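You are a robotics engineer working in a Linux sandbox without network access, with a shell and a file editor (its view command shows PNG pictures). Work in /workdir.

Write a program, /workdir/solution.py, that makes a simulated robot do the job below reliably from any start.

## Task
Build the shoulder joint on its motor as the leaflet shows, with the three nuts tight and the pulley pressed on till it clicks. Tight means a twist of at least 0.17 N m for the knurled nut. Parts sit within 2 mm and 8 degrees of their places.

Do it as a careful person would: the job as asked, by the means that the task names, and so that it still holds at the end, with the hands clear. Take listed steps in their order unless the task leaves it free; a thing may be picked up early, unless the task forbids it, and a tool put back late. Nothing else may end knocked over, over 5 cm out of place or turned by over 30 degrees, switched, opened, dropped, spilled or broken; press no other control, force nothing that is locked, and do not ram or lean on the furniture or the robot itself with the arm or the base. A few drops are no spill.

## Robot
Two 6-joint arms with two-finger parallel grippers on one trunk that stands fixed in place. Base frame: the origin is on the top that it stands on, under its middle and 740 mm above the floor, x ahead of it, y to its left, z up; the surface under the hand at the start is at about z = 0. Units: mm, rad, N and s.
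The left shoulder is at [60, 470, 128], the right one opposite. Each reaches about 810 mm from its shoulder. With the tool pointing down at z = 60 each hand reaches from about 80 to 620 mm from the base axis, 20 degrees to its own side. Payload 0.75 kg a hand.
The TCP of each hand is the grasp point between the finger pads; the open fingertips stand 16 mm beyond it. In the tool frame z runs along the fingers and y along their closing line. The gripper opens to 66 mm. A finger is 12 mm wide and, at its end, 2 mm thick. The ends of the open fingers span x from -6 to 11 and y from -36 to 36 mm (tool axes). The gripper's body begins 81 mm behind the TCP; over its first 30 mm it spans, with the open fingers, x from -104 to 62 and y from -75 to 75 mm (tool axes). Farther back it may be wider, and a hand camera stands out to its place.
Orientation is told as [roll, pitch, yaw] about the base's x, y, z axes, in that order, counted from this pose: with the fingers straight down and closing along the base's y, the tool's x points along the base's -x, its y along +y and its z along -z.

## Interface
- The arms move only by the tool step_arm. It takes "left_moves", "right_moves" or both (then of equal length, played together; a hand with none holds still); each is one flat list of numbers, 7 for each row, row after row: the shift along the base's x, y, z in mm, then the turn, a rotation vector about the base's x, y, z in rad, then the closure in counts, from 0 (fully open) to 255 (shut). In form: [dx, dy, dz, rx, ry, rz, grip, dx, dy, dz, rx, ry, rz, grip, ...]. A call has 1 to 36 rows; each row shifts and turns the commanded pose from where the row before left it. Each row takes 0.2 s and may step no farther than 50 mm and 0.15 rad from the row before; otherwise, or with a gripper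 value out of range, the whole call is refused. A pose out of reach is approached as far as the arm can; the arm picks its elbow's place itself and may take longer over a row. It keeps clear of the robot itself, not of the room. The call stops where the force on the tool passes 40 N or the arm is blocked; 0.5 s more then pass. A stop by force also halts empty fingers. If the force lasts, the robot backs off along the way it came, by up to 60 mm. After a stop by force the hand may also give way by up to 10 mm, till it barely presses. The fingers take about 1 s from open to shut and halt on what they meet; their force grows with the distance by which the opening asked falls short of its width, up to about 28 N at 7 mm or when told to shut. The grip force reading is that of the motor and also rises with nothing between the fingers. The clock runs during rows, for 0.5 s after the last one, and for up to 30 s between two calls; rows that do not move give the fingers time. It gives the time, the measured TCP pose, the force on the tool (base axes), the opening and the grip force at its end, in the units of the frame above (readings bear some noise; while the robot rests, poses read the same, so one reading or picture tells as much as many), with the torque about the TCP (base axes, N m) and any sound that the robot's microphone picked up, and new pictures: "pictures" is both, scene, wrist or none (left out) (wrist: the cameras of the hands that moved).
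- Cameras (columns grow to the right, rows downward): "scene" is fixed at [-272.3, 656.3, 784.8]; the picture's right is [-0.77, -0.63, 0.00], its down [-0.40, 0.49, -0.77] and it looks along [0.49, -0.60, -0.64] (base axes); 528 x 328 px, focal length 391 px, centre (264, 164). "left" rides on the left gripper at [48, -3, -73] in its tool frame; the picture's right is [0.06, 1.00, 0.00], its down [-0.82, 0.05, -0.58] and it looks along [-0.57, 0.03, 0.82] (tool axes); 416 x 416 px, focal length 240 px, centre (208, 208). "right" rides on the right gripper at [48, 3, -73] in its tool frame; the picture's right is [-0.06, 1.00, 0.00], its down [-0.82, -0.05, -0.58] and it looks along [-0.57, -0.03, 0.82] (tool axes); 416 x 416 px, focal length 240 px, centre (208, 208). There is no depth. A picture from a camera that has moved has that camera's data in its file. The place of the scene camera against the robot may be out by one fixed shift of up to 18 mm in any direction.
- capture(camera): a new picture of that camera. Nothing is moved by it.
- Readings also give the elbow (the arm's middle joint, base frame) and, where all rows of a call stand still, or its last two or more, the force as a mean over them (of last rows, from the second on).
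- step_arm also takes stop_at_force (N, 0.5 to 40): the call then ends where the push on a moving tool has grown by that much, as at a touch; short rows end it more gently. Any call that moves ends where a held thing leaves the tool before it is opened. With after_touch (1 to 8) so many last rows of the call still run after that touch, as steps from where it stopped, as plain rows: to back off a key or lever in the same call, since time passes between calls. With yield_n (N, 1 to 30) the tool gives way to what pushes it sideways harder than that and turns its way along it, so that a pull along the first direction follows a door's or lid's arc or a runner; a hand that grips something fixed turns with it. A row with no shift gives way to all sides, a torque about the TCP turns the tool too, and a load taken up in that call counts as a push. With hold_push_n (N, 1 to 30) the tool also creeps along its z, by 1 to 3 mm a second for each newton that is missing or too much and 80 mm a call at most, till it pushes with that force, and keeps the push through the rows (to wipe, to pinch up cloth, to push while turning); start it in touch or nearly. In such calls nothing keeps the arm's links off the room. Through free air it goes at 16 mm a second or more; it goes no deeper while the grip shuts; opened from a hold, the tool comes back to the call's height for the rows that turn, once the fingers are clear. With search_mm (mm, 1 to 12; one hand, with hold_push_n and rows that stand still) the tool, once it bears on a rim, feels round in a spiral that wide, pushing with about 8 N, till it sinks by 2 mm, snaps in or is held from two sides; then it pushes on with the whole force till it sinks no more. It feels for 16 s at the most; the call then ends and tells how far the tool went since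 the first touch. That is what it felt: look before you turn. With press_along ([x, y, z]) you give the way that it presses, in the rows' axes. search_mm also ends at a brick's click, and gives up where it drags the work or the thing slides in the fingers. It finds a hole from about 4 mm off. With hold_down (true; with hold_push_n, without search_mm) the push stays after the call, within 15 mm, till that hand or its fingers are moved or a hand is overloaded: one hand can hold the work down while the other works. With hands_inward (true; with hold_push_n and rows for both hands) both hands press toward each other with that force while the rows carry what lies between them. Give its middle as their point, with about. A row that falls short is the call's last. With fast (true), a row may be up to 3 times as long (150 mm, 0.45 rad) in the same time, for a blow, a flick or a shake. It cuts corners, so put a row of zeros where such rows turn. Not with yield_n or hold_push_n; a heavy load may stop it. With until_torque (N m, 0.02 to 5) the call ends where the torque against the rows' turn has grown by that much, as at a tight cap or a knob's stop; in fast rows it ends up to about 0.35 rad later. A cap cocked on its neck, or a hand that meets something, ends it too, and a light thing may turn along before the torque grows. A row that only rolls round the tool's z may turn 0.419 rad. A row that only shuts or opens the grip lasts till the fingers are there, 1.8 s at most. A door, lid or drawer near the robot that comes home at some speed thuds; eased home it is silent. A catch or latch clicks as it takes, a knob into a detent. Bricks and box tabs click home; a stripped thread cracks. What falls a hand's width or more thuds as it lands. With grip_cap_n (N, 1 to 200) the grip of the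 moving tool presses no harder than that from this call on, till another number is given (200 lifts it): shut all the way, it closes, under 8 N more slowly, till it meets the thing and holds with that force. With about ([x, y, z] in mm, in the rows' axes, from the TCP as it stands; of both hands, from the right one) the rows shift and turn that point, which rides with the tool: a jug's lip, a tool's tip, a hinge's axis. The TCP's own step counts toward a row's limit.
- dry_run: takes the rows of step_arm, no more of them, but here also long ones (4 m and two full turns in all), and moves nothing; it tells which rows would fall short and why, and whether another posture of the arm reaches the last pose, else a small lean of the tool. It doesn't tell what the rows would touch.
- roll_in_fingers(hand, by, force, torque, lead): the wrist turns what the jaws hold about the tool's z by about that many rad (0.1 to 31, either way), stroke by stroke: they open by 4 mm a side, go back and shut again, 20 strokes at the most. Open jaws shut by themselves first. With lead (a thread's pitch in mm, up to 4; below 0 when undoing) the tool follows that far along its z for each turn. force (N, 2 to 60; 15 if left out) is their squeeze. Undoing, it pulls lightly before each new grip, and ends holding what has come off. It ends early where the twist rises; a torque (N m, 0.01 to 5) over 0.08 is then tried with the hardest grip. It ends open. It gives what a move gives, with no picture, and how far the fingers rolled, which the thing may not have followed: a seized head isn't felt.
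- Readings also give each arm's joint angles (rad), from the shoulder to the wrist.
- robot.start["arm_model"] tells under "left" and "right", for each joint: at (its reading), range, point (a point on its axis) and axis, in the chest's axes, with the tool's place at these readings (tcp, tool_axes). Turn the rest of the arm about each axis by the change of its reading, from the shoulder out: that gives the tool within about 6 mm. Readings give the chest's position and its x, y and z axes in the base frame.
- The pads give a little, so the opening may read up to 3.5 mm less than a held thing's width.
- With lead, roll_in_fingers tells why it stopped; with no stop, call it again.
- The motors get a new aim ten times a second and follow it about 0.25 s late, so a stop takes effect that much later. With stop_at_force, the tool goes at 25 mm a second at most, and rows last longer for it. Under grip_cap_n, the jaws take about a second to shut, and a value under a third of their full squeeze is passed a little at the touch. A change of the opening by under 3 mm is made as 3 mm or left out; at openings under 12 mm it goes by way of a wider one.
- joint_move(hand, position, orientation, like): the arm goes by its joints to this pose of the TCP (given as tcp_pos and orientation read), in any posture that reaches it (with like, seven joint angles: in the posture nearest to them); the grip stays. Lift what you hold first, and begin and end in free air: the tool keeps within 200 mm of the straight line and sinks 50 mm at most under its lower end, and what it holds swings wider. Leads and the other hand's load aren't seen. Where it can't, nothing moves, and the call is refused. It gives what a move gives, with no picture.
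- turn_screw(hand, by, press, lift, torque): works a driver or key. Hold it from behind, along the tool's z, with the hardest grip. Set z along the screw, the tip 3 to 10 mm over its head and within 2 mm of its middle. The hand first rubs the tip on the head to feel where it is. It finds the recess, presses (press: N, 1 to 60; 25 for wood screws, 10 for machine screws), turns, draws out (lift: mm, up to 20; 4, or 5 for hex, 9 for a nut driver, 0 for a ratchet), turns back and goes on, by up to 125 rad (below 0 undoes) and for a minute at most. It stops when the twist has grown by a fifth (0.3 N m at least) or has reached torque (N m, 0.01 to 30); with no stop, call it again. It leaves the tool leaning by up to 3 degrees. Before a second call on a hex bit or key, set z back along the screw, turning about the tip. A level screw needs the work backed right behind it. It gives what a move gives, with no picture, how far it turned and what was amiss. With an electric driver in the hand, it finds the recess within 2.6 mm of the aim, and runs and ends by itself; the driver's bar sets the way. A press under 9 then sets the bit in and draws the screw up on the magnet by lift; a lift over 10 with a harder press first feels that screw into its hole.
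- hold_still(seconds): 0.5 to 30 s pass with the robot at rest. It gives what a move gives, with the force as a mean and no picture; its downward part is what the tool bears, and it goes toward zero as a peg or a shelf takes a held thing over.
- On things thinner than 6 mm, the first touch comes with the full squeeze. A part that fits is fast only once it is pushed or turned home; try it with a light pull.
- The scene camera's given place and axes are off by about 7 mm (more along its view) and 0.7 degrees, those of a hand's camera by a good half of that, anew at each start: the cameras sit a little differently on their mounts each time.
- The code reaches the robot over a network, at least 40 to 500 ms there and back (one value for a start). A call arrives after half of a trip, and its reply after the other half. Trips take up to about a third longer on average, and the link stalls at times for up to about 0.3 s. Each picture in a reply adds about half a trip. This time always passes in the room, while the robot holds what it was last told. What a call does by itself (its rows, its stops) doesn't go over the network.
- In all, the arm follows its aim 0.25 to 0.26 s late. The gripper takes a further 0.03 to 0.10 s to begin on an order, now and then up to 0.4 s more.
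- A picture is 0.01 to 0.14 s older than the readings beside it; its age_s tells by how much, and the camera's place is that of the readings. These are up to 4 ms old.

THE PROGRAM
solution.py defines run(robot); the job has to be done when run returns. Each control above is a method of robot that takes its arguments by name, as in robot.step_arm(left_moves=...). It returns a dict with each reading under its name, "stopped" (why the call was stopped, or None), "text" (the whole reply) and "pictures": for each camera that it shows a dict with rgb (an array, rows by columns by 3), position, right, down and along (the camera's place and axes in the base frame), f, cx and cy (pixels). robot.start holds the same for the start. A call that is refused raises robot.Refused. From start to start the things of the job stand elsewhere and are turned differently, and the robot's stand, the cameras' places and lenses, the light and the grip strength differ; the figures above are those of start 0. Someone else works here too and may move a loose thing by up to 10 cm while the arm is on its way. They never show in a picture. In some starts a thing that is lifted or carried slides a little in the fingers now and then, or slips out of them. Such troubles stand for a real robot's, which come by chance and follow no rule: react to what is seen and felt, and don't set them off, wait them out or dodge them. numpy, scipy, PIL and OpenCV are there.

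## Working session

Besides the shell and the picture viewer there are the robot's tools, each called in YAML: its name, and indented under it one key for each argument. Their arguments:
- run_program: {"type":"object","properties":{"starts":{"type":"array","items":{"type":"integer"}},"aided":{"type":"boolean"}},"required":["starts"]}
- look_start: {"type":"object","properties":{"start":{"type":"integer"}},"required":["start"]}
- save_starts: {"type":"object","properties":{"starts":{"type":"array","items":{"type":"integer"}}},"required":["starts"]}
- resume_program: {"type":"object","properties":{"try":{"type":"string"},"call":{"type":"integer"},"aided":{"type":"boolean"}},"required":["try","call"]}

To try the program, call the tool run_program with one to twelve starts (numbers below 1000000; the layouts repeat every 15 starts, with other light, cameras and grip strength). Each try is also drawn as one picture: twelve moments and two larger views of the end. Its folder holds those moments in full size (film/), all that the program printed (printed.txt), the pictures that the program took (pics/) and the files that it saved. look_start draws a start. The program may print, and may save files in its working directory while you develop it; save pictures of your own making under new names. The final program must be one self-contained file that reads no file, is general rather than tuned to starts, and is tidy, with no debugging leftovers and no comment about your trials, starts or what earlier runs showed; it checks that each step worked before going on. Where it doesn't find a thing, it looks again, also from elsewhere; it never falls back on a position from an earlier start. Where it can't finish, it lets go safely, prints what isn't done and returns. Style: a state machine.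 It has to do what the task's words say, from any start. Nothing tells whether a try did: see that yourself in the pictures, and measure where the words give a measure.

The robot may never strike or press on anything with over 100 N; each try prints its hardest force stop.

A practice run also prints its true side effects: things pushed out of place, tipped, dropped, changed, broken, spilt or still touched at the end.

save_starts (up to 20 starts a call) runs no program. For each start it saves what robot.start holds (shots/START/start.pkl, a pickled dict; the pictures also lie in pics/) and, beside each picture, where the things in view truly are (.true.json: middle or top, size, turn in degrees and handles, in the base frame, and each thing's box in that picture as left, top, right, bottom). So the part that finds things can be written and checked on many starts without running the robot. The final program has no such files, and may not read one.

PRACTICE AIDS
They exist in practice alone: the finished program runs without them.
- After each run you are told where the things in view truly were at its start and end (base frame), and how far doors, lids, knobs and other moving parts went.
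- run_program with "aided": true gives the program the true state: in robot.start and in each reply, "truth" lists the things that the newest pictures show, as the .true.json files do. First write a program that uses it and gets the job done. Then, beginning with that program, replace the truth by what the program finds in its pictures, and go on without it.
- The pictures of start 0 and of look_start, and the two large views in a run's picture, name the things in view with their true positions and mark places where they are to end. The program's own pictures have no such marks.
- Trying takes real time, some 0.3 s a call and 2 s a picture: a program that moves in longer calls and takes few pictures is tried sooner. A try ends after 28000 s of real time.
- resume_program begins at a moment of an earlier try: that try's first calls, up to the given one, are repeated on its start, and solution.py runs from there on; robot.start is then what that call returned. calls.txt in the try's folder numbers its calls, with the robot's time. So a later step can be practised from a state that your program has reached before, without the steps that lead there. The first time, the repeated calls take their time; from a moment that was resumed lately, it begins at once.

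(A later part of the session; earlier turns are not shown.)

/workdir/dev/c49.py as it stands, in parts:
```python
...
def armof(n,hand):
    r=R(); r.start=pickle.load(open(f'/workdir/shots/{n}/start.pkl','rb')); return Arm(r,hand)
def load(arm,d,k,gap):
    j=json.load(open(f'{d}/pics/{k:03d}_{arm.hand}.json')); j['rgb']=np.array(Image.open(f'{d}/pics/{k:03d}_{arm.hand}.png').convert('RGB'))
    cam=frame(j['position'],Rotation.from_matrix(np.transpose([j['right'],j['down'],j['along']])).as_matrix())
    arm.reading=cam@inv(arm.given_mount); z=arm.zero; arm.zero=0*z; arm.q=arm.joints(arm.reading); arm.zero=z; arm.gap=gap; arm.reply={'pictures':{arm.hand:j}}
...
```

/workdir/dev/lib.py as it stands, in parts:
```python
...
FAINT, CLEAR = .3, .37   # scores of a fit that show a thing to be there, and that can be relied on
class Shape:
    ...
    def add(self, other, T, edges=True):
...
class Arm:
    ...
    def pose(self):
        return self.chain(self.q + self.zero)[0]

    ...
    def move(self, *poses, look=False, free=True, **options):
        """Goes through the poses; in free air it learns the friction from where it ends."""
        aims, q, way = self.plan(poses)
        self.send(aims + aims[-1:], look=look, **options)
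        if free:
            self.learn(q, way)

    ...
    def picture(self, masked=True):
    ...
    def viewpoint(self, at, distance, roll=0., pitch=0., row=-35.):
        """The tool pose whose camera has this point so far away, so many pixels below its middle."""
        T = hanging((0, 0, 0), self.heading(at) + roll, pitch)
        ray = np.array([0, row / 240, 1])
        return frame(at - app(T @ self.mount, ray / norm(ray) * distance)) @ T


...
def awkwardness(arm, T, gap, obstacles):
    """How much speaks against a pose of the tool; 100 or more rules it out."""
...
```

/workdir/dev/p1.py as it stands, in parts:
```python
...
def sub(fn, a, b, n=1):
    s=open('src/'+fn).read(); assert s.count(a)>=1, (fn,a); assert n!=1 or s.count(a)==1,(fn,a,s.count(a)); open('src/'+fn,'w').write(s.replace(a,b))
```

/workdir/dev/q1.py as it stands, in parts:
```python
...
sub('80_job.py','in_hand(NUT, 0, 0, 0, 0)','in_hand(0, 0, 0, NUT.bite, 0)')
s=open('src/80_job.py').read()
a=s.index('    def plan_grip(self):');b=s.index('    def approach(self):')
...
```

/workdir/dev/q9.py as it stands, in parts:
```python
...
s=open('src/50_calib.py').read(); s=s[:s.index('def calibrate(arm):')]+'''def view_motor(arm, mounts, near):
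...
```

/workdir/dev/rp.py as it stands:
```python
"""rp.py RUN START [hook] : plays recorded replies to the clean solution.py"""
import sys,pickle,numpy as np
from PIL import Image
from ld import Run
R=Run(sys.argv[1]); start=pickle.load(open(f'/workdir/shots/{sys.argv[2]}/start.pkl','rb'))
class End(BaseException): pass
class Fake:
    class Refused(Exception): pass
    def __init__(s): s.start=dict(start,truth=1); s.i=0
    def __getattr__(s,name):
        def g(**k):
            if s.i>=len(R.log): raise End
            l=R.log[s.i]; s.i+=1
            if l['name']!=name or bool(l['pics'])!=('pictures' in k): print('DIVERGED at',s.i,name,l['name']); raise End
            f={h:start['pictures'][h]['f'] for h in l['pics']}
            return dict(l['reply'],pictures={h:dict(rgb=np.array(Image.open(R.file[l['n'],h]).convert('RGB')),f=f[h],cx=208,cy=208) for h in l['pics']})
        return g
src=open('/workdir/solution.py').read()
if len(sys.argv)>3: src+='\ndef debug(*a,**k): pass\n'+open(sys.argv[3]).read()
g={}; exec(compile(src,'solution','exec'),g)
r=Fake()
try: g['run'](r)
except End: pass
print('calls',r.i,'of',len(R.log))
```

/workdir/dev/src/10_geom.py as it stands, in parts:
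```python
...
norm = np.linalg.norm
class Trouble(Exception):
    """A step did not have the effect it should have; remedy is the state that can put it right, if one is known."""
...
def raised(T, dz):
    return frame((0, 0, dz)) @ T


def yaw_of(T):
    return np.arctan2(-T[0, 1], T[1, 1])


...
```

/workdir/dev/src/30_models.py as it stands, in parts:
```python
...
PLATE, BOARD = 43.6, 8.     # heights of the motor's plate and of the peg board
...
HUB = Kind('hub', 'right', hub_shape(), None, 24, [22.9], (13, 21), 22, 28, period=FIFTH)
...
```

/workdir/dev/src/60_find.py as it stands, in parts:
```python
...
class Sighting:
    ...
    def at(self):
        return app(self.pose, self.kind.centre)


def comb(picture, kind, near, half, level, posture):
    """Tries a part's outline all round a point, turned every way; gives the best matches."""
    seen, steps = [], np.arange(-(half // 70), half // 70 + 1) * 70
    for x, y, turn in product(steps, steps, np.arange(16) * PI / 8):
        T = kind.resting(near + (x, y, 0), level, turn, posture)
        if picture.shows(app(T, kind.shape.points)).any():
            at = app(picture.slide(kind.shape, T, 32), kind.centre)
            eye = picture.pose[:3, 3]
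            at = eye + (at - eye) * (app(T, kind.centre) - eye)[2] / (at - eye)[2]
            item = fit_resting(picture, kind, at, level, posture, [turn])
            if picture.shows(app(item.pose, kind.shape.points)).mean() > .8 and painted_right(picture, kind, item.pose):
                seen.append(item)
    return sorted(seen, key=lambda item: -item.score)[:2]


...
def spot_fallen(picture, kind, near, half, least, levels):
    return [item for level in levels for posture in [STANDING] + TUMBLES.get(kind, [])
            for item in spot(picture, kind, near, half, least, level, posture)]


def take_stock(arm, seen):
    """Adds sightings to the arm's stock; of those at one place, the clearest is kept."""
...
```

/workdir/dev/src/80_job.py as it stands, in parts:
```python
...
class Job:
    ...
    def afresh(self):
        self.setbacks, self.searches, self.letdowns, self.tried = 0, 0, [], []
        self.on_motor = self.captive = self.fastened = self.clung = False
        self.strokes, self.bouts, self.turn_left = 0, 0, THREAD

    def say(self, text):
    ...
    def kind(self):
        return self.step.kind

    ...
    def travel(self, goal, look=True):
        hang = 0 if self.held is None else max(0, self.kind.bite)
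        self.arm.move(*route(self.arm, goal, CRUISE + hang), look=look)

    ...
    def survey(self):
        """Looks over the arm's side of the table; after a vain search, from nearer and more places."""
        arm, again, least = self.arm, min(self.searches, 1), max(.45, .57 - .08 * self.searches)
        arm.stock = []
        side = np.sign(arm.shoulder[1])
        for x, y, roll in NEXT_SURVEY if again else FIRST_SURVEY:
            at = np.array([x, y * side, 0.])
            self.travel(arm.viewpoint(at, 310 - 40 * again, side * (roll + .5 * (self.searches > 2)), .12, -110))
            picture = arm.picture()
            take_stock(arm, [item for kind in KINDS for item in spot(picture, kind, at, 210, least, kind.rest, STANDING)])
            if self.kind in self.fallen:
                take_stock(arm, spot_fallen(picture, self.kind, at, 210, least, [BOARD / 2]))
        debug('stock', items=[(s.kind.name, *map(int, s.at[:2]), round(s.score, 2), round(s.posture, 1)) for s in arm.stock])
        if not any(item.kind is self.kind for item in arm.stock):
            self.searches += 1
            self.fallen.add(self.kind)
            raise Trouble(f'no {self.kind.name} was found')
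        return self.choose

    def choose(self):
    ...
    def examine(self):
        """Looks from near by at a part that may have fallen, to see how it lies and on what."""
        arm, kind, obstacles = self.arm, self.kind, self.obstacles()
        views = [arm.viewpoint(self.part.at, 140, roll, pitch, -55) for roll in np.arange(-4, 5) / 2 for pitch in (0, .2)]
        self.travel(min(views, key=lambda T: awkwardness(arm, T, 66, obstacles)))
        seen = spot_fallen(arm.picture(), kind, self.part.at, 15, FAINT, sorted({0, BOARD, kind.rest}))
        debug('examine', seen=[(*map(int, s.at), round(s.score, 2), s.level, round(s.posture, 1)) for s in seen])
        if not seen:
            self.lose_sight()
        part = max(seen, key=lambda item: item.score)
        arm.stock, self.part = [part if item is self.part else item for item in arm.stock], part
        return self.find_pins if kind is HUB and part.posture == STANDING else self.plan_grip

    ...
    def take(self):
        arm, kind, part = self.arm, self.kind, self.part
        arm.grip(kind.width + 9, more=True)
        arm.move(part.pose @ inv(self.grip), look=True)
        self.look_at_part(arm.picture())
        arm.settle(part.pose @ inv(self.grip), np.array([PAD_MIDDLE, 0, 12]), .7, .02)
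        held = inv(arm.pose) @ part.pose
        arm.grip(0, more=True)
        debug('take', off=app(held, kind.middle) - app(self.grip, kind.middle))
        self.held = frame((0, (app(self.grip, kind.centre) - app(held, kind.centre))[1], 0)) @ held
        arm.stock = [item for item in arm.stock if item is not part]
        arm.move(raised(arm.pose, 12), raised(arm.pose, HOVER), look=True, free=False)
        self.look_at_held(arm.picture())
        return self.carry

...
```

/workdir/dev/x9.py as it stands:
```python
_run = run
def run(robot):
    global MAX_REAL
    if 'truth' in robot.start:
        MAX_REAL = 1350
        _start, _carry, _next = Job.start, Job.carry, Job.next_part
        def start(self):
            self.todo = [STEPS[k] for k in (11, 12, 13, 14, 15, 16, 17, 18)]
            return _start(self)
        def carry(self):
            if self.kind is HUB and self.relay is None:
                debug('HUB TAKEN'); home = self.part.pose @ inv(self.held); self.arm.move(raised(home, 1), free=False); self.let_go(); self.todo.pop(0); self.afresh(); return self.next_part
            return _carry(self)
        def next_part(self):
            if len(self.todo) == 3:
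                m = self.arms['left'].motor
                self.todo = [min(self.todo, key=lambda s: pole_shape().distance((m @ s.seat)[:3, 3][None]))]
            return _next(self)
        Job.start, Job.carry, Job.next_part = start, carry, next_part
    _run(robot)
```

View /workdir/runs/034_start54/pics/276_right.png

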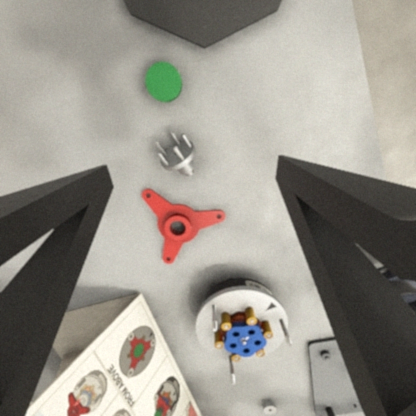

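```bash
cd /workdir/dev; cat > q10.py <<'EOF'
from p1 import sub
J='src/80_job.py'
sub(J,"""        self.on_motor = self.captive = self.fastened = self.clung = False
        self.strokes""","""        self.on_motor = self.captive = self.fastened = self.clung = False
        self.lifted = None
        self.strokes""")
sub(J,"""            if self.kind in self.fallen:
                take_stock(arm, spot_fallen(""","""            if self.kind in self.fallen and self.kind is not HUB:
                take_stock(arm, spot_fallen(""")
sub(J,"""        if not any(item.kind is self.kind for item in arm.stock):
            self.searches += 1
            self.fallen.add(self.kind)
            raise Trouble(f'no {self.kind.name} was found')
        return self.choose
""","""        if any(item.kind is self.kind for item in arm.stock):
            return self.choose
        self.fallen.add(self.kind)
        if self.kind is HUB and self.lifted and self.searches < 2:      # on its side it can only be told from near by
            self.part, self.searches = self.lifted, self.searches + 1
            arm.stock.append(self.part)
            return self.examine
        self.searches += 1
        raise Trouble(f'no {self.kind.name} was found')
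""")
sub(J,"""        views = [arm.viewpoint(self.part.at, 140, roll, pitch, -55) for roll in np.arange(-4, 5) / 2 for pitch in (0, .2)]
        self.travel(min(views, key=lambda T: awkwardness(arm, T, 66, obstacles)))
        seen = spot_fallen(arm.picture(), kind, self.part.at, 15, FAINT, sorted({0, BOARD, kind.rest}))
""","""        distance, half, levels = (190, 70, [0]) if kind is HUB else (140, 15, sorted({0, BOARD, kind.rest}))
        views = [arm.viewpoint(self.part.at, distance, roll, pitch, -55) for roll in np.arange(-4, 5) / 2 for pitch in (0, .2)]
        self.travel(min(views, key=lambda T: awkwardness(arm, T, 66, obstacles)))
        seen = spot_fallen(arm.picture(), kind, self.part.at, half, FAINT, levels)
        seen = [item for item in seen if all(other is self.part or norm((item.at - other.at)[:2]) > 12 for other in arm.stock)]
""")
sub(J,"""        arm.stock = [item for item in arm.stock if item is not part]
        arm.move(raised(arm.pose, 12)""","""        arm.stock, self.lifted = [item for item in arm.stock if item is not part], part
        arm.move(raised(arm.pose, 12)""")
sub('src/60_find.py',"np.arange(-(half // 70), half // 70 + 1) * 70","np.arange(-(half // 45), half // 45 + 1) * 45")
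EOF
python3 q10.py; grep -n "^CLEAR\|FAINT =" src/*.py; ./build.sh >/dev/null; cat > c55.py <<'EOF'
from c49 import *
import sys,glob,time
d='/workdir/runs/034_start54'; arm=armof(54,'right')
arm.zero,arm.mount,arm.motor=pickle.load(open('/tmp/a54.pkl','rb'))
for k in map(int,sys.argv[1:]):
    load(arm,d,k,66); p=arm.picture(); t=time.time()
    print(k,p.pose[:3,3],[(s.at.round(),round(s.score,2),round(yaw_of(s.pose),2),s.posture) for s in spot_fallen(p,HUB,np.array([185.,-265,10]),70,.2,[0])],'%.1fs'%(time.time()-t))
EOF
timeout 60 python3 c55.py 276 268; ./clean.sh; grep -i "hub" /workdir/runs/034_start54/printed.txt | head
```

```text
276 [ 124.83 -295.05  314.5 ] [(array([ 177., -279.,   21.]), 0.36, np.float64(1.59), 2.1), (array([ 223., -196.,   21.]), 0.31, np.float64(0.82), 2.1)] 12.4s
268 [ 188.55 -393.87  114.61] [] 4.4s
UNDEFINED top k
UNDEFINED top side
UNDEFINED top pin
UNDEFINED top stud
unused globals ['run']
uncalled run
attrs never read set()
lines 1787 longest 130
  654 s  survey: no hub was found
  700 s  survey: no hub was found
  747 s  survey: no hub was found
  796 s  survey: no hub was found
  836 s  survey: no hub was found
  881 s  survey: no hub was found
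  925 s  survey: no hub was found
  970 s  survey: no hub was found
Not done: hub, sleeve, sleeve, sleeve, cover, nut, nut, nut, pulley
Traceback (most recent call last):
  File "/workdir/dev/q10.py", line 3, in <module>
    sub(J,"""        self.on_motor = self.captive = self.fastened = self.clung = False
    ~~~^^^^^^^^^^^^^^^^^^^^^^^^^^^^^^^^^^^^^^^^^^^^^^^^^^^^^^^^^^^^^^^^^^^^^^^^^^^^^^^
            self.strokes""","""        self.on_motor = self.captive = self.fastened = self.clung = False
            ^^^^^^^^^^^^^^^^^^^^^^^^^^^^^^^^^^^^^^^^^^^^^^^^^^^^^^^^^^^^^^^^^^^^^^^^^^^^^^^^^^^^^^^^^^^^
            self.lifted = None
            ^^^^^^^^^^^^^^^^^^
            self.strokes""")
            ^^^^^^^^^^^^^^^^
  File "/workdir/dev/p1.py", line 3, in sub
    s=open('src/'+fn).read(); assert s.count(a)>=1, (fn,a); assert n!=1 or s.count(a)==1,(fn,a,s.count(a)); open('src/'+fn,'w').write(s.replace(a,b))
      ~~~~^^^^^^^^^^^
FileNotFoundError: [Errno 2] No such file or directory: 'src/src/80_job.py'
```

```bash
cd /workdir/dev; sed -i "s#src/80_job.py#80_job.py#; s#src/60_find.py#60_find.py#" q10.py; python3 q10.py; grep -n "FAINT" src/[1-5]*.py | head -3; ./build.sh >/dev/null; (timeout 50 python3 c49.py 2>&1 | head -6 > /tmp/c49.out &) ; timeout 40 python3 c55.py 276; ./clean.sh; cat /tmp/c49.out; grep -n "def survey" -A50 ../solution.py
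```

```text
src/20_vision.py:5:FAINT, CLEAR = .3, .37   # scores of a fit that show a thing to be there, and that can be relied on
276 [ 124.83 -295.05  314.5 ] [(array([ 177., -279.,   21.]), 0.39, np.float64(-1.29), 2.1), (array([ 177., -279.,   21.]), 0.36, np.float64(1.59), 2.1)] 14.0s
UNDEFINED top k
UNDEFINED top side
UNDEFINED top pin
UNDEFINED top stud
unused globals ['run']
uncalled run
attrs never read set()
lines 1794 longest 130
3 [array([-3.82,  4.04, -7.99,  0.  ,  0.  , -0.  ]), array([-3.86,  3.28, -4.38,  0.  ,  0.  , -0.  ]), array([-3.86,  3.01, -3.51,  0.  ,  0.  , -0.  ])]
[(array([148. ,  16. ,  43.6]), 0.62), (array([390. , -42. ,  43.6]), 0.24), (array([-14. ,  -6. ,  43.6]), 0.22), (array([374. ,  74. ,  43.6]), 0.22), (array([248. , 122. ,  43.6]), 0.22)]
0.6053949620468446 [147.72  14.63  40.05   0.03   0.01  -1.43]
[144.3    6.43  43.6    0.     0.    -1.43] [-0.   -0.   -0.    0.01 -0.02  0.  ]
[(0.56, 985), (0.48, 982), (0.56, 988), (0.48, 984), (0.61, 988), (0.49, 968)] 924
[(0.58, 206), (0.41, 292), (0.55, 218), (0.41, 290), (0.52, 242), (0.41, 293)] 924
1379:    def survey(self):
1380-        """Looks over the arm's side of the table; after a vain search, from nearer and more places."""
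1381-        arm, again, least = self.arm, min(self.searches, 1), max(.45, .57 - .08 * self.searches)
1382-        arm.stock = []
1383-        side = np.sign(arm.shoulder[1])
1384-        for x, y, roll in NEXT_SURVEY if again else FIRST_SURVEY:
1385-            at = np.array([x, y * side, 0.])
1386-            self.travel(arm.viewpoint(at, 310 - 40 * again, side * (roll + .5 * (self.searches > 2)), .12, -110))
1387-            picture = arm.picture()
1388-            take_stock(arm, [item for kind in KINDS for item in spot(picture, kind, at, 210, least, kind.rest, STANDING)])
1389-            if self.kind in self.fallen and self.kind is not HUB:
1390-                take_stock(arm, spot_fallen(picture, self.kind, at, 210, least, [BOARD / 2]))
1391-        if any(item.kind is self.kind for item in arm.stock):
1392-            return self.choose
1393-        self.fallen.add(self.kind)
1394-        if self.kind is HUB and self.lifted and self.searches < 2:      # on its side it can only be told from near by
1395-            self.part, self.searches = self.lifted, self.searches + 1
1396-            arm.stock.append(self.part)
1397-            return self.examine
1398-        self.searches += 1
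1399-        raise Trouble(f'no {self.kind.name} was found')
1400-
1401-    def choose(self):
1402-        def promise(item):
1403-            return item.score - .3 * (item.posture != STANDING) - .3 * sum(norm((item.at - at)[:2]) < 10 for at in self.letdowns)
1404-        self.part = max((item for item in self.arm.stock if item.kind is self.kind), key=promise)
1405-        if self.kind is HUB and self.part.posture == STANDING:
1406-            return self.find_pins
1407-        return self.examine if self.kind in self.fallen else self.plan_grip
1408-
1409-    def examine(self):
1410-        """Looks from near by at a part that may have fallen, to see how it lies and on what."""
1411-        arm, kind, obstacles = self.arm, self.kind, self.obstacles()
1412-        distance, half, levels = (190, 70, [0]) if kind is HUB else (140, 15, sorted({0, BOARD, kind.rest}))
1413-        views = [arm.viewpoint(self.part.at, distance, roll, pitch, -55) for roll in np.arange(-4, 5) / 2 for pitch in (0, .2)]
1414-        self.travel(min(views, key=lambda T: awkwardness(arm, T, 66, obstacles)))
1415-        seen = spot_fallen(arm.picture(), kind, self.part.at, half, FAINT, levels)
1416-        seen = [item for item in seen if all(other is self.part or norm((item.at - other.at)[:2]) > 12 for other in arm.stock)]
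1417-        if not seen:
1418-            self.lose_sight()
1419-        part = max(seen, key=lambda item: item.score)
1420-        arm.stock, self.part = [part if item is self.part else item for item in arm.stock], part
1421-        return self.find_pins if kind is HUB and part.posture == STANDING else self.plan_grip
1422-
1423-    def find_pins(self):
1424-        """Looks under the hub's flange from the side to see how its pins stand."""
1425-        arm, part = self.arm, self.part
1426-        obstacles, votes = self.obstacles(), []
1427-        views = [hanging(part.pose[:3, 3] + polar(-62, turn, 62), turn) for turn in np.arange(24) * PI / 12]
1428-        views = [T for T in views if awkwardness(arm, T, 66, obstacles) < 100]
1429-        for view in sorted(views, key=lambda T: awkwardness(arm, T, 66, obstacles))[:9:2]:
```

```bash
cd /workdir/dev; python3 - <<'EOF'
from p1 import sub
sub('80_job.py',"""        seen = [item for item in seen if all(other is self.part or norm((item.at - other.at)[:2]) > 12 for other in arm.stock)]
""","")
EOF
./clean.sh; timeout 75 python3 rp.py 031_start40 14 x9.py 2>&1 | tail -5; ./clean.sh >/dev/null; grep -c debug ../solution.py; cp ../solution.py solution_035.py; cp -r src src_035; grep -n "def calibrate" -B48 -A36 ../solution.py | cut -d- -f2- | cut -c1-140
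```

```text
UNDEFINED top k
UNDEFINED top side
UNDEFINED top pin
UNDEFINED top stud
unused globals ['run']
uncalled run
attrs never read set()
lines 1793 longest 130
DIVERGED at 1 joint_move step_arm
calls 1 of 185
0
    return best


def root(firmness, floor):
    """Square root of an information matrix, trusted no further than floor."""
    spread = np.linalg.inv(firmness + 1e-9 * np.eye(6)) + np.diag(np.square(floor))
    return np.linalg.inv(np.linalg.cholesky(spread))


def adjust(arm, mounts, views):
    """Solves for the joints' zero errors, the camera's mount and the motor's pose."""
    mounts = [(T, root(firmness, [.15] * 3 + [.004] * 3)) for T, firmness in mounts]
    views = [(q, seen, root(firmness, [.2] * 3 + [.001] * 3)) for q, seen, firmness in views]
    first = arm.chain(views[0][0])[0] @ arm.mount @ views[0][1]
    spread = np.r_[.015, .015, .015, .05, .05, .05, 5, 5, 5, .008, .008, .008]

    def residual(x):
        mount, motor = arm.given_mount @ bump(x[6:12]), upright((x[12], x[13], PLATE), x[14])
        parts = [x[:12] / spread] + [w @ diff(T @ inv(mount)) for T, w in mounts]
        parts += [w @ diff(inv(arm.chain(q + x[:6])[0] @ mount @ seen) @ motor) for q, seen, w in views]
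        return np.concatenate(parts)
    x = least_squares(residual, np.r_[np.zeros(12), first[:2, 3], yaw_of(first)])
    arm.zero, arm.mount = x[:6], arm.given_mount @ bump(x[6:12])
    return upright((x[12], x[13], PLATE), x[14])


def view_motor(arm, mounts, near):
    """Finds the motor round a point and looks at it from several sides; gives its pose if enough views agree."""
    arm.zero, arm.mount, shape = np.zeros(6), mounts[-1][0], motor_shape()
    arm.move(arm.viewpoint(near, 260, row=-70), look=True)
    picture = arm.picture()
    fit = find_motor(picture, shape, near)
    if fit.score < .42:
        return None
    views = [(arm.q, inv(picture.pose) @ fit.pose, fit.firmness)]
    motor = adjust(arm, mounts, views)
    for distance, roll, pitch in ((190, 0, 0), (180, 1.2, 0), (170, 0, -.3), (180, -1.2, 0), (175, 0, .15)):
        view = arm.viewpoint(motor[:3, 3], distance, roll, pitch, -55)
        if arm.spare(view) > 5:
            arm.move(view, look=True)
            picture = arm.picture()
            fit = picture.fit(shape, picture.slide(shape, motor, 25), (8, 8, 8, .03, .03, .05), motor)
            if fit.score > CLEAR:
                views.append((arm.q, inv(picture.pose) @ fit.pose, fit.firmness))
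                motor = adjust(arm, mounts, views)
    return motor if len(views) > 2 else None


901:def calibrate(arm):
    """Measures the arm's errors, and where the motor is."""
    arm.zero, arm.mount = np.zeros(6), arm.given_mount
    mounts = find_mount(arm)
    if not mounts:
        raise Trouble(f'the {arm.hand} camera does not show the fingers')
    for x, y in ((190, 0), (190, 90), (190, -90), (270, 0)):
        arm.motor = view_motor(arm, mounts, np.array([x, y, PLATE]))
        if arm.motor is not None:
            return
    raise Trouble(f'the {arm.hand} camera got too few clear views of the motor')


# ---------------------------------------------------------------- finding loose parts

def coloured(kind, rgb, white, shaded=False):
    """Which of these colours a part of this kind can have."""
    hue, saturation, value = np.moveaxis(cv2.cvtColor((rgb / white).astype(np.float32), cv2.COLOR_RGB2HSV), -1, 0)
    if kind.hues is None:
        return (saturation < .25) & (shaded | ((value < .7) if kind is SLEEVE else (value > .5)))
    low, high = kind.hues
    return ((hue - low) % 360 < high - low) & (saturation > .3)


def painted_right(picture, kind, pose):
    """Whether the picture shows, on top of a part at this pose, a colour that its kind can have."""
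    points = app(pose, [kind.middle + polar(np.mean(kind.paint), k * PI / 12, kind.level) for k in range(24)])
    if pose[2, 2] < .7:
        radius = .3 * min(kind.length, kind.width) if pose[2, 2] > -.7 else 8
        points = app(pose, kind.centre) + [polar(radius, k) for k in range(24)]
    points = points[picture.shows(points)]
    return len(points) > 0 and coloured(kind, picture.sample(picture.project(points)[None]), picture.white, True).mean() > .25


def leeway(kind, pose, turn):
    """How far a fit may stray from a resting pose, in the part's own axes."""
    if abs(pose[2, 2]) < .7:
```

```bash
cd /workdir/dev; cat rp.py; ls ../shots | tr '\n' ' '; timeout 100 python3 rp.py 031_start40 40 x9.py 2>&1 | tail -8; ./clean.sh >/dev/null; cmp ../solution.py solution_035.py
```

```text
"""rp.py RUN START [hook] : plays recorded replies to the clean solution.py"""
import sys,pickle,numpy as np
from PIL import Image
from ld import Run
R=Run(sys.argv[1]); start=pickle.load(open(f'/workdir/shots/{sys.argv[2]}/start.pkl','rb'))
class End(BaseException): pass
class Fake:
    class Refused(Exception): pass
    def __init__(s): s.start=dict(start,truth=1); s.i=0
    def __getattr__(s,name):
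        def g(**k):
            if s.i>=len(R.log): raise End
            l=R.log[s.i]; s.i+=1
            if l['name']!=name or bool(l['pics'])!=('pictures' in k): print('DIVERGED at',s.i,name,l['name']); raise End
            f={h:start['pictures'][h]['f'] for h in l['pics']}
            return dict(l['reply'],pictures={h:dict(rgb=np.array(Image.open(R.file[l['n'],h]).convert('RGB')),f=f[h],cx=208,cy=208) for h in l['pics']})
        return g
src=open('/workdir/solution.py').read()
if len(sys.argv)>3: src+='\ndef debug(*a,**k): pass\n'+open(sys.argv[3]).read()
g={}; exec(compile(src,'solution','exec'),g)
r=Fake()
try: g['run'](r)
except End: pass
print('calls',r.i,'of',len(R.log))
0 1 10 11 12 13 14 2 3 4 40 41 49 5 50 54 55 6 7 8 9   224 s  the sleeve is in place
  262 s  the sleeve is in place
  301 s  the sleeve is in place
  344 s  the cover is in place
  484 s  the nut has taken a twist of 0.31 N m
  488 s  the nut is in place
The joint is built.
calls 185 of 185
```

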